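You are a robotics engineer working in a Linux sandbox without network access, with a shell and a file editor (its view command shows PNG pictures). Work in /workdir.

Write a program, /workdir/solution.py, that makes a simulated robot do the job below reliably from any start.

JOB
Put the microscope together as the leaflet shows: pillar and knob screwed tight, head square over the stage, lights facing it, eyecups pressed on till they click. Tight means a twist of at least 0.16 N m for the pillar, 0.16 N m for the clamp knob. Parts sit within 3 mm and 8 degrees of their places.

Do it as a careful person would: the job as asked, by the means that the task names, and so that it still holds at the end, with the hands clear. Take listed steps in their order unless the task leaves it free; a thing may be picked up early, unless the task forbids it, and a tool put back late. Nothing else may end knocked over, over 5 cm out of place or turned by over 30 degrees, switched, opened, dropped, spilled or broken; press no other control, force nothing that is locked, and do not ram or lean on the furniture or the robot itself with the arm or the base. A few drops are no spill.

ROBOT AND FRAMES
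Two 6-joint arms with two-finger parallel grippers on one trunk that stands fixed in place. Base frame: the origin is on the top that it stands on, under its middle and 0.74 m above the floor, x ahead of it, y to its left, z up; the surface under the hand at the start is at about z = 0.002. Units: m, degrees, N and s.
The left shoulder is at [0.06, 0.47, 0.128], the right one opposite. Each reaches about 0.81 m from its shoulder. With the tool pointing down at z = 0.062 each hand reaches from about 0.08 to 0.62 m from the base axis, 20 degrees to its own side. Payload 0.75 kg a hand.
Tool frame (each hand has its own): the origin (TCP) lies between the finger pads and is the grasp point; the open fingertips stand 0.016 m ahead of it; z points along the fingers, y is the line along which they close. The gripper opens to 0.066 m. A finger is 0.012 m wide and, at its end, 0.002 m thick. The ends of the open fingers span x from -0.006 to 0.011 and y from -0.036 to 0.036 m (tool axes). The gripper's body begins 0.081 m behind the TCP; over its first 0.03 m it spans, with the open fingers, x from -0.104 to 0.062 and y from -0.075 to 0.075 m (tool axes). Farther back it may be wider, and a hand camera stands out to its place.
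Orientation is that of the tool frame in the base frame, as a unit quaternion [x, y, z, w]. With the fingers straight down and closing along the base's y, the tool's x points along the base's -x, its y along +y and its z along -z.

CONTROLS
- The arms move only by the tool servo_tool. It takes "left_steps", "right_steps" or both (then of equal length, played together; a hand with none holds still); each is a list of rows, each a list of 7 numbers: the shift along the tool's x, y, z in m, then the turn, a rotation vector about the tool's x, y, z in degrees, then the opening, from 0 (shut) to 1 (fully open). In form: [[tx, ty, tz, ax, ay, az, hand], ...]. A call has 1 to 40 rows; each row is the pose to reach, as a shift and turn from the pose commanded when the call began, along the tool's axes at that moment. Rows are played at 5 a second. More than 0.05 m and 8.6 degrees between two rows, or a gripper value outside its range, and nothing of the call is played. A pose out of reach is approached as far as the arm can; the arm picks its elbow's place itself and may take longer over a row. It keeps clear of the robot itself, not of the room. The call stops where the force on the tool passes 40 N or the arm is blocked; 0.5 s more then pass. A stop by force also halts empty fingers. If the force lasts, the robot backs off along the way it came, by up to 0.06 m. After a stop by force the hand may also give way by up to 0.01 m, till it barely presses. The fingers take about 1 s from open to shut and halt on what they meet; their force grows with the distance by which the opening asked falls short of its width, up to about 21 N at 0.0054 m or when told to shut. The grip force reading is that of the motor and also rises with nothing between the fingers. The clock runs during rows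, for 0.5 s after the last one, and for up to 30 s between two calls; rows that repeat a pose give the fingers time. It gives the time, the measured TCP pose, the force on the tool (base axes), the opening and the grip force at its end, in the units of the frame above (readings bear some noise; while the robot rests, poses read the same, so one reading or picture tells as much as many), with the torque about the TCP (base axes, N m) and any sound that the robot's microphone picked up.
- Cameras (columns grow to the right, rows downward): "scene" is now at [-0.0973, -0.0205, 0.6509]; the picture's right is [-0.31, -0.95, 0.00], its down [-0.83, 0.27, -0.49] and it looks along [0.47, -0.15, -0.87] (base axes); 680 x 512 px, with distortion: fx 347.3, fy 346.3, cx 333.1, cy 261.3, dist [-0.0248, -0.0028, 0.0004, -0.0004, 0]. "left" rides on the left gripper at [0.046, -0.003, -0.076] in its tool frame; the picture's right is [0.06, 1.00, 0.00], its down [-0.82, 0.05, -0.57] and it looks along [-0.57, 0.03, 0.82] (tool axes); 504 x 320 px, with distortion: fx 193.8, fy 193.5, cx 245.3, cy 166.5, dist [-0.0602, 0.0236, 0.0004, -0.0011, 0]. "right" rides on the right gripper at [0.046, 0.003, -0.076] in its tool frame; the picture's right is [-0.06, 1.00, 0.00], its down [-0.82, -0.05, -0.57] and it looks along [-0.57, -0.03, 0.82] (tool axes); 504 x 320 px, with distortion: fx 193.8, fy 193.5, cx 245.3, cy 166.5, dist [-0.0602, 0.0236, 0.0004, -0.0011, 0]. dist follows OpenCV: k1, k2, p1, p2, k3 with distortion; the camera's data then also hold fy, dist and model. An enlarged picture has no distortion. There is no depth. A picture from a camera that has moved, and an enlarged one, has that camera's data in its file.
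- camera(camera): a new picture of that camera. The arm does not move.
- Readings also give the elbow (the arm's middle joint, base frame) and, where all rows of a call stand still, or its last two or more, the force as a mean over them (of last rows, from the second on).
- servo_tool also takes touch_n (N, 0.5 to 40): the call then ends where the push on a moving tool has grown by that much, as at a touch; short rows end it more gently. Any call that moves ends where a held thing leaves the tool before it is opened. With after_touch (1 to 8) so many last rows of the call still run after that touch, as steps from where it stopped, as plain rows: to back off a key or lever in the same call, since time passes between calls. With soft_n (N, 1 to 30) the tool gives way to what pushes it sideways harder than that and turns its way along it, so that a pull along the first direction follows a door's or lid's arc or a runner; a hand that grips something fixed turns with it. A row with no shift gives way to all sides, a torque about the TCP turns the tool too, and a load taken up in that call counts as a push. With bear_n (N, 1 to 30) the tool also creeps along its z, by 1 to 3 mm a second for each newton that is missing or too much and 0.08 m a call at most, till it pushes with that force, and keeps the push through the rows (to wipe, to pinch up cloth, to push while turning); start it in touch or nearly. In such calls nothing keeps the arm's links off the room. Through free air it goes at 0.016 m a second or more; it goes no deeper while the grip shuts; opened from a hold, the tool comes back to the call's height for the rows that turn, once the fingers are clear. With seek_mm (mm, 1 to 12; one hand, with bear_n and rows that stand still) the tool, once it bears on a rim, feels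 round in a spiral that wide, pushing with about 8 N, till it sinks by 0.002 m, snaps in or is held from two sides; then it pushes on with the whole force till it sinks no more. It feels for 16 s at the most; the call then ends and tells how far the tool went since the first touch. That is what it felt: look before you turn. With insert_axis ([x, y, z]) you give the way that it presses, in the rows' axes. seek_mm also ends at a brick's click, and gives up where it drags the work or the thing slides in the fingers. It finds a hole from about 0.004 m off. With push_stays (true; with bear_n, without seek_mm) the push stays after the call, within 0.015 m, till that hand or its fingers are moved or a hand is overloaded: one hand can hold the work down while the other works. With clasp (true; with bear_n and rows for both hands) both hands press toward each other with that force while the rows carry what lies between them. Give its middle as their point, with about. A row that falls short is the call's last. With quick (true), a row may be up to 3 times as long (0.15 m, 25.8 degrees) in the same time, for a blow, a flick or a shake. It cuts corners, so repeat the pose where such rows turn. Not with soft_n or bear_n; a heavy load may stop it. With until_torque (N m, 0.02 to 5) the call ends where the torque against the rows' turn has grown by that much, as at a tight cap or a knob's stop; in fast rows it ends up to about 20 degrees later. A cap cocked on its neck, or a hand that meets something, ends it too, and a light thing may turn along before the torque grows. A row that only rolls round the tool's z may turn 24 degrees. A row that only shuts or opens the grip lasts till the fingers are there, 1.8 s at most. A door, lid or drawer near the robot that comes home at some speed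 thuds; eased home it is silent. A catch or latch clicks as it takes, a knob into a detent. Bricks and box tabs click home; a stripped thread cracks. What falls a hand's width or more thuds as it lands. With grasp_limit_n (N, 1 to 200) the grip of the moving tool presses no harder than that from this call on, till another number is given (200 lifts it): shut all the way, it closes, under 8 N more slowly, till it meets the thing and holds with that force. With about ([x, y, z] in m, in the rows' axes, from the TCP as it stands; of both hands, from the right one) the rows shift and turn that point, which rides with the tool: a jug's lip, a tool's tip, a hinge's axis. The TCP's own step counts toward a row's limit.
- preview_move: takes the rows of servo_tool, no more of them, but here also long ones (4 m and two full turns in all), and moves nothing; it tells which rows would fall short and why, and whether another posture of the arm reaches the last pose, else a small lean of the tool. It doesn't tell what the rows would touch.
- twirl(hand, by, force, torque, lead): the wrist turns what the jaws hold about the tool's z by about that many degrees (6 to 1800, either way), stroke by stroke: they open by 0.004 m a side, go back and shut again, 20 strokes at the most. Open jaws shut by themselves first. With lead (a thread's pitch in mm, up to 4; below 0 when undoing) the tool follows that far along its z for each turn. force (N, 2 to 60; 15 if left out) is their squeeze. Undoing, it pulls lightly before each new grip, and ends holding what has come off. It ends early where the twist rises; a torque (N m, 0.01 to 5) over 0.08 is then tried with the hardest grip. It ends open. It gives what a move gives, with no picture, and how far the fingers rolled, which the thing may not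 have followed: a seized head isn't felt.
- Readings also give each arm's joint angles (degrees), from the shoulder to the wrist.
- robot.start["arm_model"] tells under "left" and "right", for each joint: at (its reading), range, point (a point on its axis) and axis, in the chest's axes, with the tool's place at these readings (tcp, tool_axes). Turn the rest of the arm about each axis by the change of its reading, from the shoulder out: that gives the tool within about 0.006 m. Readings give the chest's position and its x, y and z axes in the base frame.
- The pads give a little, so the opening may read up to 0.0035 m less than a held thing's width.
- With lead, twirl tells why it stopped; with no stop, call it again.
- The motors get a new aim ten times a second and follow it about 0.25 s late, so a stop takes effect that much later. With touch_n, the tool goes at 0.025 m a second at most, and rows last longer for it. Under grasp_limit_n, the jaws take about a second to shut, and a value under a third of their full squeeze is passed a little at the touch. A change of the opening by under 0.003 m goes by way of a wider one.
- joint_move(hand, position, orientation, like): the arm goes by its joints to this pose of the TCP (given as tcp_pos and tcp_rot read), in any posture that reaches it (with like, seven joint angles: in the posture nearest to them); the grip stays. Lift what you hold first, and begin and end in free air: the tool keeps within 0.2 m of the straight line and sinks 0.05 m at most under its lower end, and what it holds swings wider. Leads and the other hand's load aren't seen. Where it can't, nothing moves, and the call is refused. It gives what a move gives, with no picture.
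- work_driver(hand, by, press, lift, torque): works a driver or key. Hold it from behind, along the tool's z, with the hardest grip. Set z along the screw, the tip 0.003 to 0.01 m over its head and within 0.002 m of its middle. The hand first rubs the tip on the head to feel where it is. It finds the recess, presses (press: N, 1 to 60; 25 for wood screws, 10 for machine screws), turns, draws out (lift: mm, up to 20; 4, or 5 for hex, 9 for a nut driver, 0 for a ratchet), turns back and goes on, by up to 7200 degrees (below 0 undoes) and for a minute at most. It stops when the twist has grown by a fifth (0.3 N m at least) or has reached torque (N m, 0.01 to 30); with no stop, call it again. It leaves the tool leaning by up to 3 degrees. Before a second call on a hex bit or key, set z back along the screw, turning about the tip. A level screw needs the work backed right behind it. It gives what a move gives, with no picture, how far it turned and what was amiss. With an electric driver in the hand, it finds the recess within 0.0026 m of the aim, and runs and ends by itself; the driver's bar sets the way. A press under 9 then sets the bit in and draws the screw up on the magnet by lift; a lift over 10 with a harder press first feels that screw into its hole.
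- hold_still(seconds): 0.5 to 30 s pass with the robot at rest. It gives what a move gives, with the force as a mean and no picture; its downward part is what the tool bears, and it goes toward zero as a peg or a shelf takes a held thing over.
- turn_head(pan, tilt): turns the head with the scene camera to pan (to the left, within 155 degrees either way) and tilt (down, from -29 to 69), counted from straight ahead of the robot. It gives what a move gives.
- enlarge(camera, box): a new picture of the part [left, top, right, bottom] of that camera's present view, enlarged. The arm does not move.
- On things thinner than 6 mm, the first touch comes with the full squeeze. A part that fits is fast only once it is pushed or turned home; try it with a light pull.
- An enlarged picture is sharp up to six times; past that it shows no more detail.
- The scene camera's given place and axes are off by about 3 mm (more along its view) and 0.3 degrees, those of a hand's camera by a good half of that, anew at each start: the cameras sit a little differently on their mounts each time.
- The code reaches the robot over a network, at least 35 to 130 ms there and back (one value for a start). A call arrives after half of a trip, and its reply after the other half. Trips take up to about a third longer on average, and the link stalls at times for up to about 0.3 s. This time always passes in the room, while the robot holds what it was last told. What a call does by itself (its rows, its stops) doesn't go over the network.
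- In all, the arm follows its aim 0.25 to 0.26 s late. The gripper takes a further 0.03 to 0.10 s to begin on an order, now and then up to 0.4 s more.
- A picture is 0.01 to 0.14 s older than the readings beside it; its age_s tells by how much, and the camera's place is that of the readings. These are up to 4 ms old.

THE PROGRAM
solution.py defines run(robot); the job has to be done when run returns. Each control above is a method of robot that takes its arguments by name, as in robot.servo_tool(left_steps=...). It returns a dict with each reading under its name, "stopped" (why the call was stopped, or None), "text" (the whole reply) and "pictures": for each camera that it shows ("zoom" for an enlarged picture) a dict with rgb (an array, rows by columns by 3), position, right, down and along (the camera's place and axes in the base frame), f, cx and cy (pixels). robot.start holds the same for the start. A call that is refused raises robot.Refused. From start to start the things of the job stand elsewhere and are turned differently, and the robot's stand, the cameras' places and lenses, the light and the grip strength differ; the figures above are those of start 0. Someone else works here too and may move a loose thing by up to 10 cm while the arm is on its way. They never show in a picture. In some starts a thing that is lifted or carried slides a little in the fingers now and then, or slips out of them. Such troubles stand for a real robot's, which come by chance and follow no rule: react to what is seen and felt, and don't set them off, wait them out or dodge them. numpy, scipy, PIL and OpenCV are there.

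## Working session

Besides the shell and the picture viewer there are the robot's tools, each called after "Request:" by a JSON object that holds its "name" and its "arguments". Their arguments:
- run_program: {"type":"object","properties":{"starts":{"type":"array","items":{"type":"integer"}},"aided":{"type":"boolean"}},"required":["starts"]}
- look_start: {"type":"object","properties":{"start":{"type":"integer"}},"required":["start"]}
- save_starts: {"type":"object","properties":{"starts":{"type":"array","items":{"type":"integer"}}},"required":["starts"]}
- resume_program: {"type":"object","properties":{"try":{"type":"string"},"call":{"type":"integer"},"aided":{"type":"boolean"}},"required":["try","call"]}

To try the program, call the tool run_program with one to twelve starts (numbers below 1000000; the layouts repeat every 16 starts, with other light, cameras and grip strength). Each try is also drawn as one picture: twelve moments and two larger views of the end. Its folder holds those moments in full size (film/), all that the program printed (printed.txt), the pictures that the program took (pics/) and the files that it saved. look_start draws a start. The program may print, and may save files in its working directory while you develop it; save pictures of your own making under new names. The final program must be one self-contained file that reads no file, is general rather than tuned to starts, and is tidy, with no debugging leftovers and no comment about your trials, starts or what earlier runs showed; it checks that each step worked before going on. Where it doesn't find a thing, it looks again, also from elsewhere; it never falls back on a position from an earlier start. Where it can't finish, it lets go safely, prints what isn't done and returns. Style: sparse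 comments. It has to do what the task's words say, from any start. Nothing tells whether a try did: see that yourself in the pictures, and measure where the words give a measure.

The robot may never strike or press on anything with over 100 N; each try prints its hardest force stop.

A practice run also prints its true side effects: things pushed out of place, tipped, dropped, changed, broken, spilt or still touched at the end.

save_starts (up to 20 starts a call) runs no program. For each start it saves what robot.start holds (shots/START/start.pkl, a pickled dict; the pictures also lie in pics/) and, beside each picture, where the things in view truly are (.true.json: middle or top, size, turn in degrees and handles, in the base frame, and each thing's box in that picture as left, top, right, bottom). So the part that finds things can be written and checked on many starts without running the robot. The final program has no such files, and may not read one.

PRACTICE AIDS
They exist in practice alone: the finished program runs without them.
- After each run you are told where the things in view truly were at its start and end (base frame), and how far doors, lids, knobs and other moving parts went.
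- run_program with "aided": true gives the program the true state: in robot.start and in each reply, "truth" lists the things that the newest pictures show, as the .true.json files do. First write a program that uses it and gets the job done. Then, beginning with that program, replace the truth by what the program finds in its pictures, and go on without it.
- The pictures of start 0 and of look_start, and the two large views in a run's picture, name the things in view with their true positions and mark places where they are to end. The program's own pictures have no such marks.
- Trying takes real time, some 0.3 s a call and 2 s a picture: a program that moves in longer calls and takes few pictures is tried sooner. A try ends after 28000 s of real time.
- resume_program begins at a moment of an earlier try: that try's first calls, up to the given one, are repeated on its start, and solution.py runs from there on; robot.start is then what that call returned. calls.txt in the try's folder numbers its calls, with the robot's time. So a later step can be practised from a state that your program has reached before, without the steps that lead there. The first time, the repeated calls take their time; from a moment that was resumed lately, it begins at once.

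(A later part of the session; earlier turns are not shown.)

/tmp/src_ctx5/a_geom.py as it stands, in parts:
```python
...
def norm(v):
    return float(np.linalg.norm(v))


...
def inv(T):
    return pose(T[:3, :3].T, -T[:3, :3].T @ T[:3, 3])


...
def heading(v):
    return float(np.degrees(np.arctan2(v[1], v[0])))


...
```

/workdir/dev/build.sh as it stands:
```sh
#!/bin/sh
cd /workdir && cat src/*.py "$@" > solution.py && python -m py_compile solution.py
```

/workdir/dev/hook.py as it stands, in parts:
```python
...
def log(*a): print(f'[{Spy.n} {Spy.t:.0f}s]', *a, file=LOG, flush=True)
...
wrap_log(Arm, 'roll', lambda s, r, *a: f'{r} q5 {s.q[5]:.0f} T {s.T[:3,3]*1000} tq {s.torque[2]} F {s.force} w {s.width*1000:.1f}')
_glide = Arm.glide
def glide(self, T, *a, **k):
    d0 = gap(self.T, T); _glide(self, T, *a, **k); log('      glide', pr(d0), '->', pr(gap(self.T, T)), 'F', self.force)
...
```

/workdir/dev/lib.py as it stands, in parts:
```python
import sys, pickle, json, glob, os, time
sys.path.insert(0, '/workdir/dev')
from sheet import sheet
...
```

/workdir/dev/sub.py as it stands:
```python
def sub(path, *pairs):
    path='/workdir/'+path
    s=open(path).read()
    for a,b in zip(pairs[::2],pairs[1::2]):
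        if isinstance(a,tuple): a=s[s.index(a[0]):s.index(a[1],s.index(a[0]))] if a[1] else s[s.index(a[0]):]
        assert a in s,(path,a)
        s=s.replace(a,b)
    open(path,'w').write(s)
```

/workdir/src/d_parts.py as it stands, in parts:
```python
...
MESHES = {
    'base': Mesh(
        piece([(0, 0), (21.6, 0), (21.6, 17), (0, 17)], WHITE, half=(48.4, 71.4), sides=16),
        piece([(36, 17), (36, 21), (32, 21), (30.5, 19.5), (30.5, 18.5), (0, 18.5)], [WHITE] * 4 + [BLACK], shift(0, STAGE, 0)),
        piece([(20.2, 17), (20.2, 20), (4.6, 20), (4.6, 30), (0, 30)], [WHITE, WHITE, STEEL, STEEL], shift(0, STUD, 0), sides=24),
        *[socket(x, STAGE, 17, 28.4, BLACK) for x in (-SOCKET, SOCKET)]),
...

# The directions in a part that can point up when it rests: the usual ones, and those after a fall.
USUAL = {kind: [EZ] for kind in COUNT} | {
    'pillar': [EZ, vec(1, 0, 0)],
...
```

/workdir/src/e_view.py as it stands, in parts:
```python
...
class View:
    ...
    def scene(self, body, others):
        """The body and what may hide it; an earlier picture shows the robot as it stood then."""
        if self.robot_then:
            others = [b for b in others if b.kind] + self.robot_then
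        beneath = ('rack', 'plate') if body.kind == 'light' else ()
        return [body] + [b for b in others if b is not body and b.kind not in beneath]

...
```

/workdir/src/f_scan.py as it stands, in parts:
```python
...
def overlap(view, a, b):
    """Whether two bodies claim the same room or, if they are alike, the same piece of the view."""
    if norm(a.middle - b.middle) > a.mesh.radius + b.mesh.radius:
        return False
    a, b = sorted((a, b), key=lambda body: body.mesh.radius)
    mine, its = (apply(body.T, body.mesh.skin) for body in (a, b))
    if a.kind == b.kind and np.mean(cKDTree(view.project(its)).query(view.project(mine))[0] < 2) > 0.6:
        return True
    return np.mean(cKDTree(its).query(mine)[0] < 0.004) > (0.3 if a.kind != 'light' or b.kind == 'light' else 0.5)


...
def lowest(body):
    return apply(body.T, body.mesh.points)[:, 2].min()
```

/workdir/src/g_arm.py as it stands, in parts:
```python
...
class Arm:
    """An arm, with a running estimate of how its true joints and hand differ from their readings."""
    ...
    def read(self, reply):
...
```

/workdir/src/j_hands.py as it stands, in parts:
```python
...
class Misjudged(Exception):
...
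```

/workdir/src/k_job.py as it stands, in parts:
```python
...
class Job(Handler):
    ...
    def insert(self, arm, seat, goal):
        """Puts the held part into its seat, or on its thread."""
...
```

```bash
cd /workdir && cat > /tmp/e.py <<'E'
import sys; sys.path.insert(0,'/workdir/dev')
from sub import sub
sub('src/d_parts.py',"\n# The directions in a part","FLAT = ('rack', 'plate')\n\n# The directions in a part")
sub('src/e_view.py',"beneath = ('rack', 'plate') if","beneath = FLAT if")
sub('src/f_scan.py',
("    if norm(a.middle - b.middle) > a.mesh.radius","    mine, its"),
'''    a, b = sorted((a, b), key=lambda body: body.mesh.radius)
    if norm(a.middle - b.middle) > a.mesh.radius + b.mesh.radius or a.kind == 'light' and b.kind in FLAT:
        return False
''')
E
python /tmp/e.py; cat dev/t_scan.py | head -30; python - <<'E'
exec(open('/workdir/dev/lib.py').read())
print({k:round(m.radius,3) for k,m in MESHES.items()})
E
```

```text
import os; os.environ['OMP_NUM_THREADS']=os.environ['OPENBLAS_NUM_THREADS']='1'
exec(open('/workdir/dev/lib.py').read())
AREA=(0.04,0.62,-0.6,0.27)
for s in eval(sys.argv[1]):
    D=pickle.load(open(glob.glob(f'/workdir/runs/00[56]_start{s}/data.pkl')[0],'rb'))
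    t0=time.time()
    cam=Body(None,camera_pose(D['scene'])); white=white_of(D['scene'])
    top=map_of([view_of(p,cam,white) for p in [D['scene']]+D['tiles']],(0.02,0.74,-0.68,0.32))
    B=detect(top,[k for k,n in COUNT.items() for _ in range(n)],[],AREA)
    out=[]
    for t in D['truth']:
        k=KIND.get(t['name'])
        if k:
            c=[b for b in B if b.kind==k]
            d=[norm((b.middle-t['centre'])[:2]) for b in c]
            out.append(f"{k[:4]} {min(d)*1000:.0f}/{c[np.argmin(d)].score:.2f}"+('!!!' if min(d)>0.015 else '') if c else k+' MISSING!!!')
    print(s,f'{time.time()-t0:.0f}s',' '.join(out),'rack',[round(b.score,2) for b in B if b.kind=='rack'],flush=True)
    cv2.imwrite(f'/tmp/scan{s}.png',draw(top,B,k=1)[...,::-1])
{'base': np.float64(0.109), 'plate': np.float64(0.03), 'light': np.float64(0.037), 'pillar': np.float64(0.076), 'bracket': np.float64(0.076), 'knob': np.float64(0.019), 'head': np.float64(0.069), 'eyepiece': np.float64(0.023), 'eyecup': np.float64(0.021), 'rack': np.float64(0.089)}
```

```bash
cd /workdir && cat > /tmp/e.py <<'E'
import sys; sys.path.insert(0,'/workdir/dev')
from sub import sub
sub('src/f_scan.py',
" or a.kind == 'light' and b.kind in FLAT:"," or {a.kind, b.kind} in [{'light', kind} for kind in FLAT]:")
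E
python /tmp/e.py; (python dev/t_scan.py "[0,1,2,3,4,5,6,7]" & python dev/t_scan.py "[8,10,11,12,13,14,15]"; wait) 2>&1 | cut -c1-230
```

```text
8 22s base 0/0.93 ligh 3/0.92 ligh 6/0.92 plat 3/0.95 brac 1/0.95 head 0/0.92 eyep 1/0.91 eyep 1/0.90 pill 2/0.92 knob 1/0.94 eyec 1/0.92 eyec 1/0.95 rack [0.98]
0 23s base 2/0.90 ligh 2/0.85 ligh 2/0.85 plat 3/0.92 brac 3/0.90 head 3/0.90 eyep 3/0.90 eyep 3/0.90 pill 4/0.93 knob 4/0.92 eyec 4/0.94 eyec 3/0.96 rack [0.94]
10 23s base 3/0.89 ligh 2/0.80 ligh 3/0.91 plat 2/0.93 brac 3/0.85 head 2/0.91 eyep 2/0.90 eyep 2/0.89 pill 1/0.90 knob 3/0.88 eyec 2/0.94 eyec 2/0.97 rack [0.97]
1 23s base 8/0.94 ligh 6/0.85 ligh 6/0.92 plat 5/0.86 brac 9/0.91 head 7/0.90 eyep 8/0.92 eyep 8/0.90 pill 8/0.93 knob 7/0.93 eyec 9/0.96 eyec 7/0.93 rack [0.97]
11 23s base 4/0.93 ligh 8/0.86 ligh 7/0.90 plat 7/0.93 brac 3/0.94 head 5/0.87 eyep 5/0.87 eyep 3/0.92 pill 7/0.95 knob 7/0.92 eyec 4/0.94 eyec 5/0.92 rack [0.97]
2 23s base 3/0.92 ligh 1/0.93 ligh 3/0.90 plat 2/0.95 brac 3/0.93 head 2/0.94 eyep 3/0.91 eyep 3/0.90 pill 2/0.94 knob 3/0.92 eyec 3/0.93 eyec 2/0.92 rack [0.97]
12 22s base 6/0.94 ligh 11/0.96 ligh 5/0.95 plat 7/0.94 brac 5/0.94 head 5/0.92 eyep 9/0.90 eyep 7/0.89 pill 10/0.94 knob 8/0.93 eyec 9/0.95 eyec 10/0.95 rack [0.97]
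3 24s base 4/0.92 ligh 10/0.94 ligh 7/0.85 plat 5/0.95 brac 5/0.87 head 4/0.92 eyep 5/0.92 eyep 5/0.93 pill 5/0.89 knob 7/0.94 eyec 5/0.93 eyec 5/0.95 rack [0.97]
13 23s base 2/0.93 ligh 7/0.89 ligh 2/0.91 plat 1/0.95 brac 3/0.88 head 2/0.93 eyep 2/0.87 eyep 2/0.91 pill 2/0.93 knob 3/0.91 eyec 2/0.93 eyec 2/0.95 rack [0.97]
4 24s base 3/0.94 ligh 4/0.88 ligh 3/0.93 plat 3/0.96 brac 5/0.93 head 5/0.95 eyep 4/0.95 eyep 6/0.89 pill 3/0.91 knob 2/0.93 eyec 1/0.91 eyec 3/0.95 rack [0.98]
14 24s base 4/0.94 ligh 8/0.89 ligh 8/0.83 plat 7/0.95 brac 4/0.93 head 5/0.92 eyep 6/0.93 eyep 6/0.90 pill 7/0.95 knob 7/0.90 eyec 6/0.93 eyec 8/0.90 rack [0.98]
5 23s base 2/0.94 ligh 4/0.89 ligh 4/0.90 plat 4/0.95 brac 1/0.93 head 3/0.90 eyep 2/0.91 eyep 3/0.87 pill 3/0.92 knob 4/0.92 eyec 5/0.96 eyec 2/0.94 rack [0.86]
15 22s base 3/0.93 ligh 6/0.94 ligh 2/0.93 plat 3/0.92 brac 3/0.86 head 3/0.90 eyep 3/0.91 eyep 3/0.91 pill 2/0.95 knob 2/0.93 eyec 2/0.94 eyec 2/0.95 rack [0.97]
6 23s base 3/0.92 ligh 7/0.79 ligh 4/0.89 plat 2/0.94 brac 3/0.92 head 3/0.94 eyep 2/0.85 eyep 3/0.91 pill 2/0.97 knob 1/0.89 eyec 1/0.91 eyec 2/0.95 rack [0.94]
7 24s base 4/0.93 ligh 3/0.79 ligh 4/0.91 plat 4/0.84 brac 3/0.85 head 3/0.91 eyep 4/0.89 eyep 3/0.92 pill 3/0.94 knob 3/0.90 eyec 4/0.93 eyec 4/0.90 rack [0.97]
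```

```bash
cd /workdir && python - <<'E'
s=open('dev/hook.py').read()
s=s.replace("_glide = Arm.glide\n",'''_find_side = find_side
def find_side(light, *a):
    T = light.T; _find_side(light, *a); turn = heading((inv(T) @ light.T)[:3, 0])
    if abs(turn) > 15: log('  find_side turned', round(turn), 'up', light.T[2, :3], 'lowest', round(lowest(light) * 1000, 1))
Misjudged.__init__ = lambda s: log('MISJUDGED')
_glide = Arm.glide
''')
open('dev/hook.py','w').write(s)
E
dev/build.sh dev/hook.py; cat > dev/sum.sh <<'E'
#!/bin/sh
# short account of each try of a batch
for d in /workdir/runs/$1_start*; do echo "== $d"; grep -E "aside|direct False|RECOVER|MISJ|find_side|find_in|REFASTEN|search|Traceback|square" $d/log.txt | grep -v "^ " | sed 's/q \[.*end/end/' | cut -c1-${W:-150} | head -${N:-25}; done
E
chmod +x dev/sum.sh
```

```text
(no output)
```

Request:
{"name": "run_program", "arguments": {"starts": [53,60,45,46,47,32,33,34,35,38,39,57]}}

```text
start 53: the program ran to its end; ended at 875 s after 648 calls; force stops 0; side effects: none; picture: runs/032_start53/film.png
truly, at the start (base frame, m): microscope base middle [0.176, -0.2, 0.018], turned 79.0 degrees; gooseneck light middle [0.329, -0.092, 0.014], turned 122.0 degrees; gooseneck light middle [0.232, -0.07, 0.02], turned 76.0 degrees; stage plate middle [0.395, 0.047, 0.006], turned 66.0 degrees; focus bracket middle [0.397, -0.434, 0.025], turned 91.0 degrees; microscope head middle [0.37, -0.55, 0.052], turned -1.0 degrees; eyepiece middle [0.252, -0.34, 0.022], turned -149.0 degrees; eyepiece middle [0.352, -0.207, 0.022], turned -37.0 degrees; pillar middle [0.307, -0.365, 0.076], turned -14.0 degrees; clamp knob middle [0.298, 0.1, 0.014], turned 68.0 degrees; eyecup middle [0.216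, 0.095, 0.011], turned -43.0 degrees; eyecup middle [0.461, -0.338, 0.012], turned -107.0 degrees; keypad middle [0.308, 0.54, 0.015], turned -87.0 degrees; back cover middle [0.452, 0.34, 0.008], turned -2.0 degrees; earpiece middle [0.354, 0.311, 0.015], turned -90.0 degrees; display middle [0.308, 0.62, 0.015], turned -94.0 degrees
truly, at the end (base frame, m): microscope base middle [0.174, -0.201, 0.018], turned 80.0 degrees; gooseneck light middle [0.2, -0.251, 0.056], turned 80.0 degrees; gooseneck light middle [0.216, -0.162, 0.056], turned -100.0 degrees; stage plate middle [0.208, -0.207, 0.025], turned 120.0 degrees; focus bracket middle [0.166, -0.199, 0.14], turned 80.0 degrees; microscope head middle [0.206, -0.206, 0.159], turned 80.0 degrees; eyepiece middle [0.212, -0.176, 0.211], turned -147.0 degrees; eyepiece middle [0.201, -0.237, 0.211], turned -54.0 degrees; pillar middle [0.112, -0.189, 0.096], turned -145.0 degrees; clamp knob middle [0.111, -0.189, 0.174], turned -107.0 degrees; eyecup middle [0.212, -0.176, 0.234], turned -72.0 degrees; eyecup middle [0.201, -0.237, 0.234], turned -102.0 degrees; keypad middle [0.308, 0.54, 0.015], turned -87.0 degrees; black patch lead middle [0.336, -0.635, 0.003]; torch module middle [0.26, 0.313, 0.016], turned -90.0 degrees; earpiece middle [0.354, 0.311, 0.015], turned -90.0 degrees
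Setback: the plate is not where it was.
The microscope is put together.

start 60: the program ran to its end; ended at 949 s after 765 calls; force stops 1, the hardest at 44 N; side effects: none; picture: runs/032_start60/film.png
truly, at the start (base frame, m): microscope base middle [0.307, -0.237, 0.019], turned -86.0 degrees; gooseneck light middle [0.154, 0.028, 0.01], turned 48.0 degrees; gooseneck light middle [0.128, -0.177, 0.012], turned 105.0 degrees; stage plate middle [0.108, -0.18, 0.004], turned 108.0 degrees; focus bracket middle [0.284, -0.518, 0.025], turned -98.0 degrees; microscope head middle [0.187, -0.367, 0.054], turned 41.0 degrees; eyepiece middle [0.426, -0.396, 0.022], turned 134.0 degrees; eyepiece middle [0.34, -0.41, 0.022], turned -58.0 degrees; pillar middle [0.426, -0.108, 0.076], turned -140.0 degrees; clamp knob middle [0.158, -0.082, 0.013], turned -100.0 degrees; eyecup middle [0.235, 0.014, 0.012], turned 20.0 degrees; eyecup middle [0.387, -0.001, 0.012], turned -23.0 degrees; leaflet middle [0.581, 0.37, 0.135], turned -90.0 degrees; front shell middle [0.402, 0.62, 0.006], turned -4.0 degrees; back cover middle [0.402, 0.29, 0.008], turned -2.0 degrees; ribbed parts mat middle [0.258, 0.57, 0.008], turned -90.0 degrees
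truly, at the end (base frame, m): microscope base middle [0.307, -0.237, 0.019], turned -87.0 degrees; gooseneck light middle [0.269, -0.194, 0.057], turned -87.0 degrees; gooseneck light middle [0.275, -0.285, 0.057], turned 93.0 degrees; stage plate middle [0.272, -0.24, 0.025], turned 90.0 degrees; focus bracket middle [0.314, -0.237, 0.141], turned -86.0 degrees; microscope head middle [0.272, -0.241, 0.159], turned 94.0 degrees; eyepiece middle [0.269, -0.211, 0.212], turned 83.0 degrees; eyepiece middle [0.273, -0.272, 0.211], turned 5.0 degrees; pillar middle [0.369, -0.234, 0.098], turned 7.0 degrees; clamp knob middle [0.369, -0.234, 0.176], turned 84.0 degrees; eyecup middle [0.268, -0.211, 0.234], turned 0.0 degrees; eyecup middle [0.273, -0.272, 0.234], turned -82.0 degrees; keypad middle [0.258, 0.49, 0.015], turned -87.0 degrees; display middle [0.258, 0.57, 0.015], turned -94.0 degrees; ribbed parts mat middle [0.258, 0.57, 0.008], turned -90.0 degrees; black patch lead middle [0.286, -0.685, 0.003]
Setback: the right arm was stopped: stopped in row 9 (right hand): the force on the tool passed its limit at 44 N (the readings are from after the stop); the commanded pose is now the measured one.
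Setback: the knob sits crooked in the fingers.
Setback: the head is not where it was.
The microscope is put together.

start 45: the program ran to its end; ended at 1068 s after 838 calls; force stops 0; side effects: none; picture: runs/032_start45/film.png
truly, at the start (base frame, m): microscope base middle [0.368, -0.198, 0.019], turned -91.0 degrees; gooseneck light middle [0.427, -0.101, 0.009], turned -26.0 degrees; gooseneck light middle [0.212, -0.044, 0.008], turned -30.0 degrees; stage plate middle [0.199, -0.206, 0.005], turned -165.0 degrees; focus bracket middle [0.438, -0.461, 0.025], turned -165.0 degrees; microscope head middle [0.323, -0.35, 0.054], turned -6.0 degrees; eyepiece middle [0.489, -0.327, 0.022], turned 91.0 degrees; eyepiece middle [0.384, 0.065, 0.022], turned 152.0 degrees; pillar middle [0.255, 0.089, 0.017], turned 168.0 degrees; clamp knob middle [0.5, 0.05, 0.014], turned -164.0 degrees; eyecup middle [0.459, -0.033, 0.012], turned 12.0 degrees; eyecup middle [0.284, 0.049, 0.012], turned 155.0 degrees; keypad middle [0.308, 0.54, 0.015], turned -87.0 degrees; back cover middle [0.452, 0.34, 0.008], turned -2.0 degrees; earpiece middle [0.354, 0.311, 0.015], turned -90.0 degrees; display middle [0.308, 0.62, 0.015], turned -94.0 degrees
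truly, at the end (base frame, m): microscope base middle [0.368, -0.2, 0.019], turned -92.0 degrees; gooseneck light middle [0.331, -0.244, 0.057], turned 87.0 degrees; gooseneck light middle [0.335, -0.153, 0.057], turned -93.0 degrees; stage plate middle [0.333, -0.198, 0.025], turned 104.0 degrees; focus bracket middle [0.374, -0.2, 0.141], turned -93.0 degrees; microscope head middle [0.332, -0.198, 0.159], turned 87.0 degrees; eyepiece middle [0.333, -0.168, 0.212], turned 27.0 degrees; eyepiece middle [0.329, -0.229, 0.211], turned -71.0 degrees; pillar middle [0.43, -0.202, 0.098], turned -159.0 degrees; clamp knob middle [0.43, -0.202, 0.176], turned -121.0 degrees; eyecup middle [0.329, -0.229, 0.234], turned -50.0 degrees; eyecup middle [0.332, -0.168, 0.234], turned 75.0 degrees; keypad middle [0.308, 0.54, 0.015], turned -87.0 degrees; torch module middle [0.26, 0.313, 0.016], turned -90.0 degrees; black patch lead middle [0.336, -0.635, 0.003]; earpiece middle [0.354, 0.311, 0.015], turned -90.0 degrees
Setback: the pillar sits crooked in the fingers.
Setback: the bracket does not sit right.
The microscope is put together.

start 46: the program ran to its end; ended at 898 s after 687 calls; force stops 0; side effects: none; picture: runs/032_start46/film.png
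truly, at the start (base frame, m): microscope base middle [0.348, -0.236, 0.019], turned -93.0 degrees; gooseneck light middle [0.508, 0.041, 0.009], turned -105.0 degrees; gooseneck light middle [0.388, 0.212, 0.009], turned 56.0 degrees; stage plate middle [0.152, -0.037, 0.004], turned 111.0 degrees; focus bracket middle [0.241, -0.443, 0.025], turned -126.0 degrees; microscope head middle [0.486, -0.487, 0.054], turned 172.0 degrees; eyepiece middle [0.309, -0.08, 0.022], turned 24.0 degrees; eyepiece middle [0.442, -0.36, 0.022], turned -91.0 degrees; pillar middle [0.468, -0.099, 0.017], turned 33.0 degrees; clamp knob middle [0.174, 0.088, 0.012], turned -50.0 degrees; eyecup middle [0.419, -0.093, 0.012], turned -83.0 degrees; eyecup middle [0.449, 0.122, 0.012], turned -104.0 degrees; peg rack middle [0.338, -0.001, 0.013], turned -96.0 degrees; earphone jack middle [0.282, 0.188, 0.016], turned -66.0 degrees; sim card middle [0.233, 0.179, 0.013], turned -66.0 degrees; phone camera middle [0.324, 0.206, 0.016], turned -66.0 degrees
truly, at the end (base frame, m): microscope base middle [0.349, -0.237, 0.019], turned -94.0 degrees; gooseneck light middle [0.311, -0.28, 0.057], turned 88.0 degrees; gooseneck light middle [0.317, -0.19, 0.057], turned -94.0 degrees; stage plate middle [0.314, -0.235, 0.025], turned 4.0 degrees; focus bracket middle [0.355, -0.238, 0.141], turned -93.0 degrees; microscope head middle [0.313, -0.236, 0.159], turned -95.0 degrees; eyepiece middle [0.309, -0.267, 0.211], turned -20.0 degrees; eyepiece middle [0.315, -0.206, 0.211], turned -82.0 degrees; pillar middle [0.411, -0.241, 0.098], turned 115.0 degrees; clamp knob middle [0.411, -0.241, 0.176], turned 81.0 degrees; eyecup middle [0.309, -0.267, 0.234], turned -114.0 degrees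; eyecup middle [0.314, -0.206, 0.234], turned -94.0 degrees; keypad middle [0.308, 0.54, 0.015], turned -87.0 degrees; earpiece middle [0.27, 0.331, 0.015], turned -66.0 degrees; black patch lead middle [0.336, -0.635, 0.003]; large shield can middle [0.288, 0.289, 0.012], turned -66.0 degrees
Setback: the right arm was stopped: stopped in row 13 (right hand): the held thing left the tool; the commanded pose is now the measured one.
The microscope is put together.

start 47: the program ran to its end; ended at 827 s after 604 calls; force stops 0; side effects: none; picture: runs/032_start47/film.png
truly, at the start (base frame, m): microscope base middle [0.264, -0.188, 0.019], turned -177.0 degrees; gooseneck light middle [0.366, -0.325, 0.009], turned 22.0 degrees; gooseneck light middle [0.103, -0.055, 0.008], turned -125.0 degrees; stage plate middle [0.091, -0.081, 0.004], turned 65.0 degrees; focus bracket middle [0.317, -0.489, 0.025], turned -85.0 degrees; microscope head middle [0.214, -0.36, 0.054], turned -10.0 degrees; eyepiece middle [0.374, -0.216, 0.022], turned 171.0 degrees; eyepiece middle [0.464, -0.435, 0.022], turned -126.0 degrees; pillar middle [0.252, 0.102, 0.076], turned 94.0 degrees; clamp knob middle [0.288, 0.038, 0.014], turned -126.0 degrees; eyecup middle [0.403, -0.36, 0.012], turned -132.0 degrees; eyecup middle [0.394, -0.154, 0.012], turned -5.0 degrees; peg rack middle [0.335, -0.045, 0.013], turned -90.0 degrees; earphone jack middle [0.308, 0.175, 0.016], turned -90.0 degrees; phone camera middle [0.354, 0.175, 0.016], turned -90.0 degrees; sim card middle [0.26, 0.187, 0.013], turned -90.0 degrees
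truly, at the end (base frame, m): microscope base middle [0.264, -0.189, 0.019], turned -177.0 degrees; gooseneck light middle [0.217, -0.156, 0.057], turned 3.0 degrees; stage plate middle [0.262, -0.155, 0.025], turned 83.0 degrees; focus bracket middle [0.264, -0.195, 0.141], turned -178.0 degrees; microscope head middle [0.262, -0.154, 0.159], turned 2.0 degrees; eyepiece middle [0.232, -0.154, 0.211], turned -135.0 degrees; eyepiece middle [0.293, -0.152, 0.211], turned -28.0 degrees; pillar middle [0.266, -0.251, 0.098], turned -131.0 degrees; clamp knob middle [0.266, -0.251, 0.176], turned 22.0 degrees; eyecup middle [0.232, -0.154, 0.234], turned -114.0 degrees; eyecup middle [0.293, -0.152, 0.234], turned 26.0 degrees; keypad middle [0.308, 0.54, 0.015], turned -87.0 degrees; torch module middle [0.26, 0.313, 0.016], turned -90.0 degrees; black patch lead middle [0.336, -0.635, 0.003]; earpiece middle [0.354, 0.311, 0.015], turned -90.0 degrees; display middle [0.308, 0.62, 0.015], turned -94.0 degrees
The microscope is put together.

start 32: the program ran to its end; ended at 1025 s after 728 calls; force stops 0; side effects: none; picture: runs/032_start32/film.png
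truly, at the start (base frame, m): microscope base middle [0.345, -0.195, 0.019], turned -90.0 degrees; gooseneck light middle [0.256, -0.064, 0.011], turned 39.0 degrees; gooseneck light middle [0.307, -0.017, 0.015], turned 171.0 degrees; stage plate middle [0.093, -0.092, 0.004], turned 170.0 degrees; focus bracket middle [0.333, -0.456, 0.025], turned 123.0 degrees; microscope head middle [0.15, -0.322, 0.052], turned 162.0 degrees; eyepiece middle [0.456, -0.302, 0.022], turned 16.0 degrees; eyepiece middle [0.56, -0.412, 0.022], turned 26.0 degrees; pillar middle [0.299, -0.092, 0.076], turned -88.0 degrees; clamp knob middle [0.371, 0.036, 0.014], turned -83.0 degrees; eyecup middle [0.447, 0.042, 0.012], turned -33.0 degrees; eyecup middle [0.238, 0.095, 0.012], turned -125.0 degrees; peg rack middle [0.339, -0.039, 0.013], turned -93.0 degrees; earphone jack middle [0.308, 0.175, 0.016], turned -90.0 degrees; phone camera middle [0.354, 0.175, 0.016], turned -90.0 degrees; sim card middle [0.26, 0.187, 0.013], turned -90.0 degrees
truly, at the end (base frame, m): microscope base middle [0.345, -0.195, 0.019], turned -90.0 degrees; gooseneck light middle [0.31, -0.241, 0.057], turned 90.0 degrees; gooseneck light middle [0.31, -0.15, 0.057], turned -90.0 degrees; stage plate middle [0.31, -0.195, 0.025], turned 84.0 degrees; focus bracket middle [0.352, -0.195, 0.141], turned -90.0 degrees; microscope head middle [0.309, -0.196, 0.159], turned 90.0 degrees; eyepiece middle [0.308, -0.227, 0.211], turned -33.0 degrees; eyepiece middle [0.308, -0.165, 0.211], turned 116.0 degrees; pillar middle [0.407, -0.196, 0.098], turned 74.0 degrees; clamp knob middle [0.407, -0.196, 0.176], turned 3.0 degrees; eyecup middle [0.307, -0.227, 0.234], turned -70.0 degrees; eyecup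 middle [0.308, -0.165, 0.234], turned -101.0 degrees; keypad middle [0.308, 0.54, 0.015], turned -87.0 degrees; black patch lead middle [0.336, -0.635, 0.003]; torch module middle [0.26, 0.313, 0.016], turned -90.0 degrees; display middle [0.308, 0.62, 0.015], turned -94.0 degrees
The microscope is put together.

start 33: the program ran to its end; ended at 867 s after 660 calls; force stops 0; side effects: none; picture: runs/032_start33/film.png
truly, at the start (base frame, m): microscope base middle [0.297, -0.187, 0.019], turned 91.0 degrees; gooseneck light middle [0.348, -0.005, 0.009], turned 14.0 degrees; gooseneck light middle [0.308, 0.096, 0.008], turned 72.0 degrees; stage plate middle [0.097, -0.048, 0.004], turned 169.0 degrees; focus bracket middle [0.447, -0.479, 0.025], turned -55.0 degrees; microscope head middle [0.214, -0.362, 0.054], turned -3.0 degrees; eyepiece middle [0.453, -0.154, 0.022], turned -67.0 degrees; eyepiece middle [0.41, -0.298, 0.022], turned -154.0 degrees; pillar middle [0.086, -0.066, 0.082], turned -10.0 degrees; clamp knob middle [0.385, 0.044, 0.014], turned -95.0 degrees; eyecup middle [0.456, -0.369, 0.012], turned 153.0 degrees; eyecup middle [0.446, 0.037, 0.012], turned 147.0 degrees; peg rack middle [0.353, -0.055, 0.013], turned -91.0 degrees; earphone jack middle [0.308, 0.175, 0.016], turned -90.0 degrees; phone camera middle [0.354, 0.175, 0.016], turned -90.0 degrees; sim card middle [0.26, 0.187, 0.013], turned -90.0 degrees
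truly, at the end (base frame, m): microscope base middle [0.296, -0.189, 0.019], turned 92.0 degrees; gooseneck light middle [0.332, -0.233, 0.057], turned 93.0 degrees; gooseneck light middle [0.329, -0.142, 0.057], turned -87.0 degrees; stage plate middle [0.331, -0.188, 0.025], turned 117.0 degrees; focus bracket middle [0.289, -0.189, 0.141], turned 92.0 degrees; microscope head middle [0.331, -0.188, 0.159], turned 92.0 degrees; eyepiece middle [0.331, -0.157, 0.211], turned -68.0 degrees; eyepiece middle [0.333, -0.219, 0.211], turned -143.0 degrees; pillar middle [0.234, -0.191, 0.098], turned 172.0 degrees; clamp knob middle [0.234, -0.191, 0.176], turned -54.0 degrees; eyecup middle [0.331, -0.157, 0.234], turned -172.0 degrees; eyecup middle [0.333, -0.219, 0.234], turned -90.0 degrees; keypad middle [0.308, 0.54, 0.015], turned -87.0 degrees; torch module middle [0.26, 0.313, 0.016], turned -90.0 degrees; black patch lead middle [0.336, -0.635, 0.003]; display middle [0.308, 0.62, 0.015], turned -94.0 degrees
The microscope is put together.

start 34: the program ran to its end; ended at 861 s after 652 calls; force stops 0; side effects: none; picture: runs/032_start34/film.png
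truly, at the start (base frame, m): microscope base middle [0.252, -0.19, 0.019], turned -88.0 degrees; gooseneck light middle [0.39, 0.076, 0.009], turned 50.0 degrees; gooseneck light middle [0.49, 0.093, 0.009], turned -2.0 degrees; stage plate middle [0.253, 0.077, 0.006], turned -7.0 degrees; focus bracket middle [0.297, -0.47, 0.025], turned 73.0 degrees; microscope head middle [0.331, -0.36, 0.054], turned 20.0 degrees; eyepiece middle [0.415, -0.03, 0.022], turned 61.0 degrees; eyepiece middle [0.226, -0.361, 0.022], turned 126.0 degrees; pillar middle [0.347, 0.141, 0.076], turned 72.0 degrees; clamp knob middle [0.079, -0.234, 0.012], turned 140.0 degrees; eyecup middle [0.357, -0.074, 0.012], turned -84.0 degrees; eyecup middle [0.078, -0.164, 0.01], turned 20.0 degrees; leaflet middle [0.531, 0.42, 0.135], turned -90.0 degrees; back cover middle [0.352, 0.34, 0.008], turned -2.0 degrees; keypad middle [0.208, 0.54, 0.015], turned -87.0 degrees; earpiece middle [0.254, 0.311, 0.015], turned -90.0 degrees
truly, at the end (base frame, m): microscope base middle [0.252, -0.191, 0.019], turned -89.0 degrees; gooseneck light middle [0.216, -0.147, 0.057], turned -89.0 degrees; gooseneck light middle [0.218, -0.237, 0.057], turned 91.0 degrees; stage plate middle [0.217, -0.192, 0.025], turned -24.0 degrees; focus bracket middle [0.258, -0.191, 0.141], turned -88.0 degrees; microscope head middle [0.216, -0.193, 0.159], turned 90.0 degrees; eyepiece middle [0.215, -0.224, 0.211], turned 144.0 degrees; eyepiece middle [0.215, -0.162, 0.211], turned 113.0 degrees; pillar middle [0.314, -0.19, 0.098], turned -148.0 degrees; clamp knob middle [0.314, -0.19, 0.176], turned -78.0 degrees; eyecup middle [0.214, -0.162, 0.234], turned -93.0 degrees; eyecup middle [0.214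, -0.224, 0.234], turned 43.0 degrees; keypad middle [0.208, 0.54, 0.015], turned -87.0 degrees; black patch lead middle [0.236, -0.635, 0.003]; black banana plug middle [0.36, -0.613, 0.005], turned -90.0 degrees; black banana plug middle [0.36, -0.657, 0.005], turned -90.0 degrees
The microscope is put together.

start 35: the program ran to its end; ended at 931 s after 692 calls; force stops 0; side effects: none; picture: runs/032_start35/film.png
truly, at the start (base frame, m): microscope base middle [0.345, -0.174, 0.019], turned -92.0 degrees; gooseneck light middle [0.219, -0.364, 0.008], turned 165.0 degrees; gooseneck light middle [0.429, -0.028, 0.009], turned 99.0 degrees; stage plate middle [0.181, 0.063, 0.005], turned -176.0 degrees; focus bracket middle [0.429, -0.439, 0.025], turned -22.0 degrees; microscope head middle [0.314, -0.31, 0.054], turned -1.0 degrees; eyepiece middle [0.468, -0.317, 0.022], turned 40.0 degrees; eyepiece middle [0.404, -0.308, 0.022], turned -171.0 degrees; pillar middle [0.191, -0.194, 0.074], turned 172.0 degrees; clamp knob middle [0.501, -0.057, 0.014], turned 179.0 degrees; eyecup middle [0.49, -0.199, 0.012], turned -54.0 degrees; eyecup middle [0.433, 0.04, 0.012], turned 5.0 degrees; peg rack middle [0.335, -0.045, 0.013], turned -90.0 degrees; earphone jack middle [0.308, 0.175, 0.016], turned -90.0 degrees; phone camera middle [0.354, 0.175, 0.016], turned -90.0 degrees; sim card middle [0.26, 0.187, 0.013], turned -90.0 degrees
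truly, at the end (base frame, m): microscope base middle [0.345, -0.175, 0.019], turned -93.0 degrees; gooseneck light middle [0.312, -0.128, 0.057], turned -93.0 degrees; gooseneck light middle [0.308, -0.219, 0.057], turned 87.0 degrees; stage plate middle [0.309, -0.173, 0.025], turned -105.0 degrees; focus bracket middle [0.351, -0.175, 0.141], turned -92.0 degrees; microscope head middle [0.309, -0.174, 0.159], turned 88.0 degrees; eyepiece middle [0.309, -0.143, 0.211], turned 49.0 degrees; eyepiece middle [0.307, -0.204, 0.211], turned -158.0 degrees; pillar middle [0.407, -0.178, 0.098], turned -77.0 degrees; clamp knob middle [0.407, -0.178, 0.176], turned 73.0 degrees; eyecup middle [0.307, -0.204, 0.234], turned 32.0 degrees; eyecup middle [0.309, -0.143, 0.234], turned -155.0 degrees; black patch lead middle [0.336, -0.635, 0.003]; torch module middle [0.26, 0.313, 0.016], turned -90.0 degrees; earpiece middle [0.354, 0.311, 0.015], turned -90.0 degrees; round loudspeaker middle [0.308, 0.269, 0.016], turned -90.0 degrees
The microscope is put together.

start 38: the program ran to its end; ended at 886 s after 656 calls; force stops 0; side effects: none; picture: runs/032_start38/film.png
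truly, at the start (base frame, m): microscope base middle [0.203, -0.191, 0.018], turned -101.0 degrees; gooseneck light middle [0.393, -0.047, 0.02], turned 158.0 degrees; gooseneck light middle [0.265, 0.021, 0.009], turned 109.0 degrees; stage plate middle [0.155, -0.035, 0.004], turned 26.0 degrees; focus bracket middle [0.245, -0.376, 0.025], turned -109.0 degrees; microscope head middle [0.404, -0.3, 0.054], turned 1.0 degrees; eyepiece middle [0.487, -0.079, 0.022], turned -30.0 degrees; eyepiece middle [0.462, -0.422, 0.022], turned 24.0 degrees; pillar middle [0.463, 0.189, 0.017], turned -177.0 degrees; clamp knob middle [0.278, 0.095, 0.014], turned -51.0 degrees; eyecup middle [0.391, 0.075, 0.012], turned -163.0 degrees; eyecup middle [0.392, -0.121, 0.012], turned 6.0 degrees; peg rack middle [0.336, -0.041, 0.013], turned -88.0 degrees; earphone jack middle [0.308, 0.175, 0.016], turned -90.0 degrees; phone camera middle [0.354, 0.175, 0.016], turned -90.0 degrees; sim card middle [0.26, 0.187, 0.013], turned -90.0 degrees
truly, at the end (base frame, m): microscope base middle [0.203, -0.193, 0.018], turned -102.0 degrees; gooseneck light middle [0.159, -0.23, 0.055], turned 78.0 degrees; gooseneck light middle [0.178, -0.141, 0.055], turned -102.0 degrees; stage plate middle [0.169, -0.185, 0.024], turned -16.0 degrees; focus bracket middle [0.208, -0.194, 0.14], turned -102.0 degrees; microscope head middle [0.166, -0.186, 0.158], turned 77.0 degrees; eyepiece middle [0.157, -0.216, 0.21], turned 56.0 degrees; eyepiece middle [0.171, -0.156, 0.21], turned 29.0 degrees; clamp knob middle [0.261, -0.206, 0.176], turned 104.0 degrees; eyecup middle [0.17, -0.156, 0.233], turned 126.0 degrees; eyecup middle [0.157, -0.216, 0.233], turned 77.0 degrees; keypad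 middle [0.308, 0.54, 0.015], turned -87.0 degrees; black patch lead middle [0.336, -0.635, 0.003]; torch module middle [0.26, 0.313, 0.016], turned -90.0 degrees; earpiece middle [0.354, 0.311, 0.015], turned -90.0 degrees; display middle [0.308, 0.62, 0.015], turned -94.0 degrees
The microscope is put together.

start 39: the program ran to its end; ended at 988 s after 742 calls; force stops 0; side effects: none; picture: runs/032_start39/film.png
truly, at the start (base frame, m): microscope base middle [0.345, -0.195, 0.019], turned -90.0 degrees; gooseneck light middle [0.311, 0.098, 0.013], turned 177.0 degrees; gooseneck light middle [0.245, 0.191, 0.01], turned 38.0 degrees; stage plate middle [0.281, 0.099, 0.006], turned -105.0 degrees; focus bracket middle [0.386, -0.459, 0.025], turned 96.0 degrees; microscope head middle [0.301, -0.349, 0.054], turned -141.0 degrees; eyepiece middle [0.405, 0.034, 0.022], turned 10.0 degrees; eyepiece middle [0.491, -0.231, 0.022], turned -103.0 degrees; pillar middle [0.428, -0.085, 0.076], turned -117.0 degrees; clamp knob middle [0.135, 0.076, 0.012], turned 171.0 degrees; eyecup middle [0.466, -0.002, 0.012], turned -15.0 degrees; eyecup middle [0.395, 0.109, 0.011], turned 41.0 degrees; phone camera middle [0.361, 0.204, 0.016], turned -93.0 degrees; earphone jack middle [0.315, 0.206, 0.016], turned -93.0 degrees; peg rack middle [0.335, -0.045, 0.013], turned -90.0 degrees; sim card middle [0.268, 0.221, 0.013], turned -93.0 degrees
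truly, at the end (base frame, m): microscope base middle [0.345, -0.195, 0.019], turned -90.0 degrees; gooseneck light middle [0.311, -0.15, 0.057], turned -90.0 degrees; gooseneck light middle [0.31, -0.24, 0.057], turned 92.0 degrees; stage plate middle [0.31, -0.196, 0.025], turned 55.0 degrees; focus bracket middle [0.351, -0.195, 0.141], turned -91.0 degrees; microscope head middle [0.309, -0.195, 0.159], turned -90.0 degrees; eyepiece middle [0.308, -0.165, 0.211], turned 153.0 degrees; eyepiece middle [0.308, -0.226, 0.211], turned -20.0 degrees; pillar middle [0.407, -0.196, 0.098], turned 36.0 degrees; clamp knob middle [0.407, -0.196, 0.176], turned -35.0 degrees; eyecup middle [0.308, -0.165, 0.234], turned -77.0 degrees; eyecup middle [0.308, -0.226, 0.234], turned -22.0 degrees; keypad middle [0.308, 0.54, 0.015], turned -87.0 degrees; torch module middle [0.275, 0.345, 0.016], turned -93.0 degrees; black patch lead middle [0.336, -0.635, 0.003]; round loudspeaker middle [0.32, 0.299, 0.016], turned -93.0 degrees
Setback: the head is not where it was.
The microscope is put together.

start 57: the program ran to its end; ended at 817 s after 604 calls; force stops 0; side effects: none; picture: runs/032_start57/film.png
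truly, at the start (base frame, m): microscope base middle [0.31, -0.181, 0.019], turned -100.0 degrees; gooseneck light middle [0.216, 0.007, 0.009], turned -58.0 degrees; gooseneck light middle [0.5, -0.018, 0.01], turned -14.0 degrees; stage plate middle [0.131, 0.005, 0.004], turned -110.0 degrees; focus bracket middle [0.381, -0.435, 0.025], turned 75.0 degrees; microscope head middle [0.172, -0.342, 0.052], turned -20.0 degrees; eyepiece middle [0.22, -0.431, 0.022], turned -146.0 degrees; eyepiece middle [0.275, -0.34, 0.022], turned 31.0 degrees; pillar middle [0.458, 0.046, 0.076], turned 157.0 degrees; clamp knob middle [0.339, 0.044, 0.014], turned 161.0 degrees; eyecup middle [0.337, -0.307, 0.012], turned -101.0 degrees; eyecup middle [0.476, -0.304, 0.012], turned -156.0 degrees; keypad middle [0.308, 0.54, 0.015], turned -87.0 degrees; back cover middle [0.452, 0.34, 0.008], turned -2.0 degrees; leaflet middle [0.631, 0.42, 0.135], turned -90.0 degrees; earpiece middle [0.354, 0.311, 0.015], turned -90.0 degrees
truly, at the end (base frame, m): microscope base middle [0.31, -0.184, 0.019], turned -102.0 degrees; gooseneck light middle [0.286, -0.132, 0.057], turned -103.0 degrees; gooseneck light middle [0.266, -0.22, 0.057], turned 79.0 degrees; stage plate middle [0.276, -0.177, 0.025], turned -101.0 degrees; focus bracket middle [0.317, -0.186, 0.141], turned -101.0 degrees; microscope head middle [0.275, -0.178, 0.159], turned 78.0 degrees; eyepiece middle [0.268, -0.208, 0.211], turned -149.0 degrees; eyepiece middle [0.281, -0.148, 0.212], turned 150.0 degrees; pillar middle [0.371, -0.197, 0.098], turned -60.0 degrees; clamp knob middle [0.371, -0.197, 0.176], turned -132.0 degrees; eyecup middle [0.268, -0.208, 0.234], turned 27.0 degrees; eyecup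 middle [0.28, -0.148, 0.234], turned -156.0 degrees; keypad middle [0.308, 0.54, 0.015], turned -87.0 degrees; black patch lead middle [0.336, -0.635, 0.003]; torch module middle [0.26, 0.313, 0.016], turned -90.0 degrees; earpiece middle [0.354, 0.311, 0.015], turned -90.0 degrees
The microscope is put together.
```

```bash
cd /workdir; W=170 dev/sum.sh 032
```

```text
== /workdir/runs/032_start32
[61 92s] aside light at [304.  -14.   14.4] none 
[61 92s] aside light at [254.2 -61.4   9.9] none 
[61 92s] aside light at [304.  -14.   14.4] left lean -60 depth 2.5 open 25 end [114.7  44.5   8.6] cpu 11
[99 158s]   find_side turned 31 up [-0.  1.  0.] lowest -1.0
[99 158s] plan light at [139.5  18.4   6.9] cost 6.53 direct False right lean -52.5 depth 4.5 open 32 end [ 308.2 -246.4   23.8] cpu 15
[163 264s] aside light at [254.2 -61.4   9.9] none 
[163 264s] aside light at [254.2 -61.4   9.9] right lean -120 depth 2.5 open 26 end [ 175.  -176.8   12.7] cpu 13
[194 329s] plan light at [ 141.1 -179.6    8.1] cost 7.36 direct False right lean -52.5 depth 4.5 open 32 end [ 307.9 -246.3   23.9] cpu 10
[389 591s] plan knob at [368.2  38.8  12.6] cost 2.33 direct False right lean -15.0 depth 10.0 open 49 end [ 460. -400.    2.] cpu 5
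[538 800s] square (array([0.3, 0.6, 1.2]), -0.1465829224248978) cpu 4
[644 926s] plan eyecup at [444.3  44.4  10.4] cost 2.74 direct False left lean 15.0 depth 8.0 open 54 end [160.  40.   2.] cpu 6
== /workdir/runs/032_start33
[15 10s] aside pillar at [ 89.7 -60.   75. ] right lean 7.5 depth 13.0 open 46 end [ 100. -240.    2.] cpu 5
[43 71s] find_in_hand [-11.1   0.5  92.3] [ 7.9 -0.6] 
[138 186s] plan light at [349.3   2.8   8.6] cost 6.55 direct False right lean -67.5 depth 2.5 open 32 end [ 269.4 -477.3    7. ] cpu 11
[315 428s] plan knob at [386.3  51.8  12.6] cost 2.52 direct False left lean -7.5 depth 10.0 open 49 end [260.  60.   2.] 
[475 653s] square (array([-0.5,  0.5,  1.3]), -0.033898399954566116) cpu 4
[546 733s] plan eyecup at [447.4  45.3  10.4] cost 2.31 direct False left lean -7.5 depth 8.0 open 54 end [260.  80.   2.] cpu 7
== /workdir/runs/032_start34
[59 86s] plan light at [387.5  78.6   7.9] cost 6.50 direct False right lean -90.0 depth 7.0 open 32 end [124.9  60.2   7. ] cpu 14
[128 183s] plan light at [485.6  94.9   8.9] cost 6.54 direct False left lean -75.0 depth 4.5 open 32 end [138.1  87.5   9.6] cpu 8
[232 320s] plan pillar at [344.3 143.1  74.9] cost 2.73 direct False left lean 7.5 depth 13.0 open 46 end [180.  40.   2.] 
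[503 692s] square (array([ 0.3, -0.1,  1.9]), -0.8560073913594692) 
== /workdir/runs/032_start35
[59 85s] plan light at [ 221.9 -363.4    7.4] cost 8.32 direct False right lean 60.0 depth 2.5 open 32 end [ 69.9 118.1   7. ] cpu 12
[132 192s] aside light at [430.9 -26.1   8.4] none 
[132 192s] aside light at [430.9 -26.1   8.4] right lean 90 depth 2.5 open 22 end [ 315.1 -459.3    7. ] cpu 6
[160 238s] plan light at [ 279.2 -460.3    7.5] cost 6.64 direct False right lean 67.5 depth 7.0 open 32 end [ 300.3 -404.9    7. ] cpu 12
[343 490s] plan knob at [502.8 -55.3  12.5] cost 2.69 direct False right lean -15.0 depth 10.0 open 49 end [260.  60.   2.] 
[497 702s] square (array([0.4, 0.3, 1.9]), -0.01329354364338542) cpu 4
[609 833s] plan eyecup at [435.8  41.5  10.4] cost 2.21 direct False left lean -7.5 depth 8.0 open 54 end [260.  60.   2.] cpu 4
== /workdir/runs/032_start38
[99 151s] plan light at [393.  -43.1  18.5] cost 7.01 direct False right lean -90.0 depth 2.5 open 32 end [ 370.6 -426.1   10.4] cpu 10
[169 253s] plan pillar at [461.9 192.6  16.3] cost 5.49 direct False left lean -52.5 depth 13.0 open 46 end [160. -40.   2.] 
[317 450s] plan knob at [277.8  98.   12.6] cost 2.89 direct False left lean 15.0 depth 10.0 open 49 end [160.  40.   2.] cpu 3
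[463 660s] square (array([0.5, 0.4, 0.7]), -0.14813328966954487) 
[579 795s] plan eyecup at [390.7  78.2  10.4] cost 2.99 direct False left lean 15.0 depth 8.0 open 54 end [160.  40.   2.] cpu 5
== /workdir/runs/032_start39
[22 45s] aside light at [308.9 101.   12.8] none 
[73 109s] plan light at [242.6 193.1  10.1] cost 7.10 direct False left lean 112.5 depth 4.5 open 32 end [154.4 -92.5  10.2] cpu 12
[76 124s] RECOVER Lost('the head is not where it was') 
[92 133s] plan light at [242.6 193.1  10.1] cost 7.09 direct False left lean 82.5 depth 4.5 open 32 end [  65.6 -107.5   10.2] cpu 12
[161 234s] plan light at [304.9 102.1  10.8] cost 7.71 direct False left lean -52.5 depth 4.5 open 32 end [ 309.5 -138.5   24. ] cpu 10
[239 343s] find_in_hand [-6.2 -0.1 29.2] [14.   0.3] 
[247 352s] find_in_hand [-7.  -0.3 27.7] [16.5  0. ] 
[263 369s] find_in_hand [-6.9 -0.2 28.2] [15.8 -0. ] 
[271 379s] find_in_hand [-6.4 -0.3 28.3] [15.2  0. ] cpu 3
[517 722s] square (array([-0.1,  0.7,  1. ]), -0.7066041490736552) 
[598 823s] plan eyecup at [464.9   1.2  10.4] cost 2.96 direct False left lean -22.5 depth 8.0 open 54 end [160. -40.   2.] 
[665 904s] plan eyecup at [393.3 111.6  10.3] cost 2.23 direct False left lean 7.5 depth 8.0 open 54 end [260.  60.   2.] 
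== /workdir/runs/032_start45
[91 123s] plan light at [ 431.8 -101.2    6.6] cost 5.85 direct False right lean 45.0 depth 2.5 open 32 end [ 336.  -252.9   23.9] cpu 16
[167 230s] plan pillar at [257.9  87.   16. ] cost 5.65 direct False left lean -52.5 depth 13.0 open 46 end [ 160. -160.    2.] 
[250 327s] RECOVER Trouble('the pillar sits crooked in the fingers') 
[266 343s] aside pillar at [ 264.2 -558.2  292.9] right lean 0.0 depth 13.0 open 46  -> [ 74.4 -17.3 136.9   2.6  57.2 -19.1] end [ 120. -240.    2.] 
[399 517s] RECOVER Trouble('the bracket does not sit right') 
[472 592s] plan knob at [502.   48.7  12.6] cost 2.88 direct False left lean -15.0 depth 10.0 open 49 end [180. -60.   2.] 
[646 828s] square (array([0.4, 0.8, 2. ]), -0.04833782089173155) cpu 4
[756 964s] plan eyecup at [462.4 -34.1  10.4] cost 3.56 direct False left lean -22.5 depth 8.0 open 54 end [160. -60.   2.] cpu 3
== /workdir/runs/032_start46
[142 200s] aside pillar at [468.  -92.9  15.5] right lean -82.5 depth 13.0 open 46 end [  26. -220.   17.] cpu 6
[169 236s] plan pillar at [  99.4 -216.    13.7] cost 5.47 direct False right lean 45.0 depth 10.0 open 46 end [ 160. -180.    2.] 
[288 402s] RECOVER Trouble('the right arm was stopped: stopped in row 13 (right hand): the held thing left the tool; the commanded pose is now the measured one') 
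[466 638s] square (array([-0. ,  0.2,  1.9]), -0.574417773925461) 
[541 720s] plan eyecup at [419.7 -87.8  10.4] cost 4.19 direct False left lean -30.0 depth 8.0 open 54 end [ 140. -140.    2.] 
[609 804s] plan eyecup at [448.8 128.   10.4] cost 2.69 direct False left lean 15.0 depth 8.0 open 54 end [140.  40.   2.] cpu 8
== /workdir/runs/032_start47
[23 47s] aside light at [101.  -51.3   8.9] none 
[95 127s] plan light at [101.  -51.3   8.9] cost 10.41 direct False right lean 82.5 depth 4.5 open 32 end [85.7 68.1  9.8] cpu 17
[169 252s] plan pillar at [251.4 105.8  74.9] cost 2.89 direct False left lean -15.0 depth 13.0 open 46 end [160.  20.   2.] cpu 6
[452 656s] square (array([0.2, 0.7, 1. ]), -0.9657363642500627) 
== /workdir/runs/032_start53
[22 51s] RECOVER Lost('the plate is not where it was') 
[115 156s] aside light at [230.3 -68.9  19.2] none 
[115 156s] aside light at [230.3 -68.9  19.2] left lean -90 depth 2.5 open 26 end [405.8  68.3   9.8] cpu 8
[149 213s] plan light at [441.3  62.5  10.5] cost 5.94 direct False left lean -90.0 depth 4.5 open 32 end [429.9  73.7   9.8] cpu 8
[333 473s] plan knob at [296.8 101.8  12.5] cost 2.46 direct False left lean 0.0 depth 10.0 open 49 end [300.  40.   2.] 
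[496 704s] square (array([0.1, 0.8, 1.4]), -0.18890834439636706) cpu 4
== /workdir/runs/032_start57
[54 75s] plan light at [497.8 -13.5   8.6] cost 6.93 direct False right lean 105.0 depth 4.5 open 32 end [ 154.3 -132.2   10. ] cpu 12
[174 256s] plan pillar at [456.   49.3  74.9] cost 3.18 direct False left lean 15.0 depth 13.0 open 46 end [120. -80.   2.] cpu 4
[456 647s] square (array([0.3, 0.5, 3.4]), -0.056972851010172576) cpu 4
== /workdir/runs/032_start60
[22 42s] aside light at [ 124.7 -181.1   12.4] right lean -75.0 depth 2.5 open 32 end [ 405.2 -505.4    8.5] cpu 5
[55 79s]   find_side turned 23 up [-0.  1. -0.] lowest 0.5
[87 110s] plan light at [ 442.1 -502.9    7.8] cost 7.43 direct False right lean -60.0 depth 4.5 open 32 end [ 266.4 -189.6   23.9] cpu 9
[164 210s] plan light at [150.9  25.    8.2] cost 6.73 direct False right lean -97.5 depth 4.5 open 32 end [ 440.4 -464.9   13.9] cpu 10
[208 277s] RECOVER Trouble('the right arm was stopped: stopped in row 9 (right hand): the force on the tool passed its limit at 44 N (the readings are from after the stop
[398 506s] RECOVER Trouble('the knob sits crooked in the fingers') 
[414 521s] aside knob at [ 267.8 -558.6  291.7] right lean 0.0 depth 10.0 open 49  -> [ -7.1  -4.4 139.7  -0.3  57.1   3.1] end [ 260. -500.    2.] 
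[513 668s] RECOVER Lost('the head is not where it was') 
[570 726s] square (array([0.2, 0.1, 1.6]), -0.12058140897852354) cpu 4
[683 856s] plan eyecup at [385.2  -4.9  10.4] cost 2.63 direct False left lean -7.5 depth 8.0 open 54 end [300.   0.   2.] cpu 4
```

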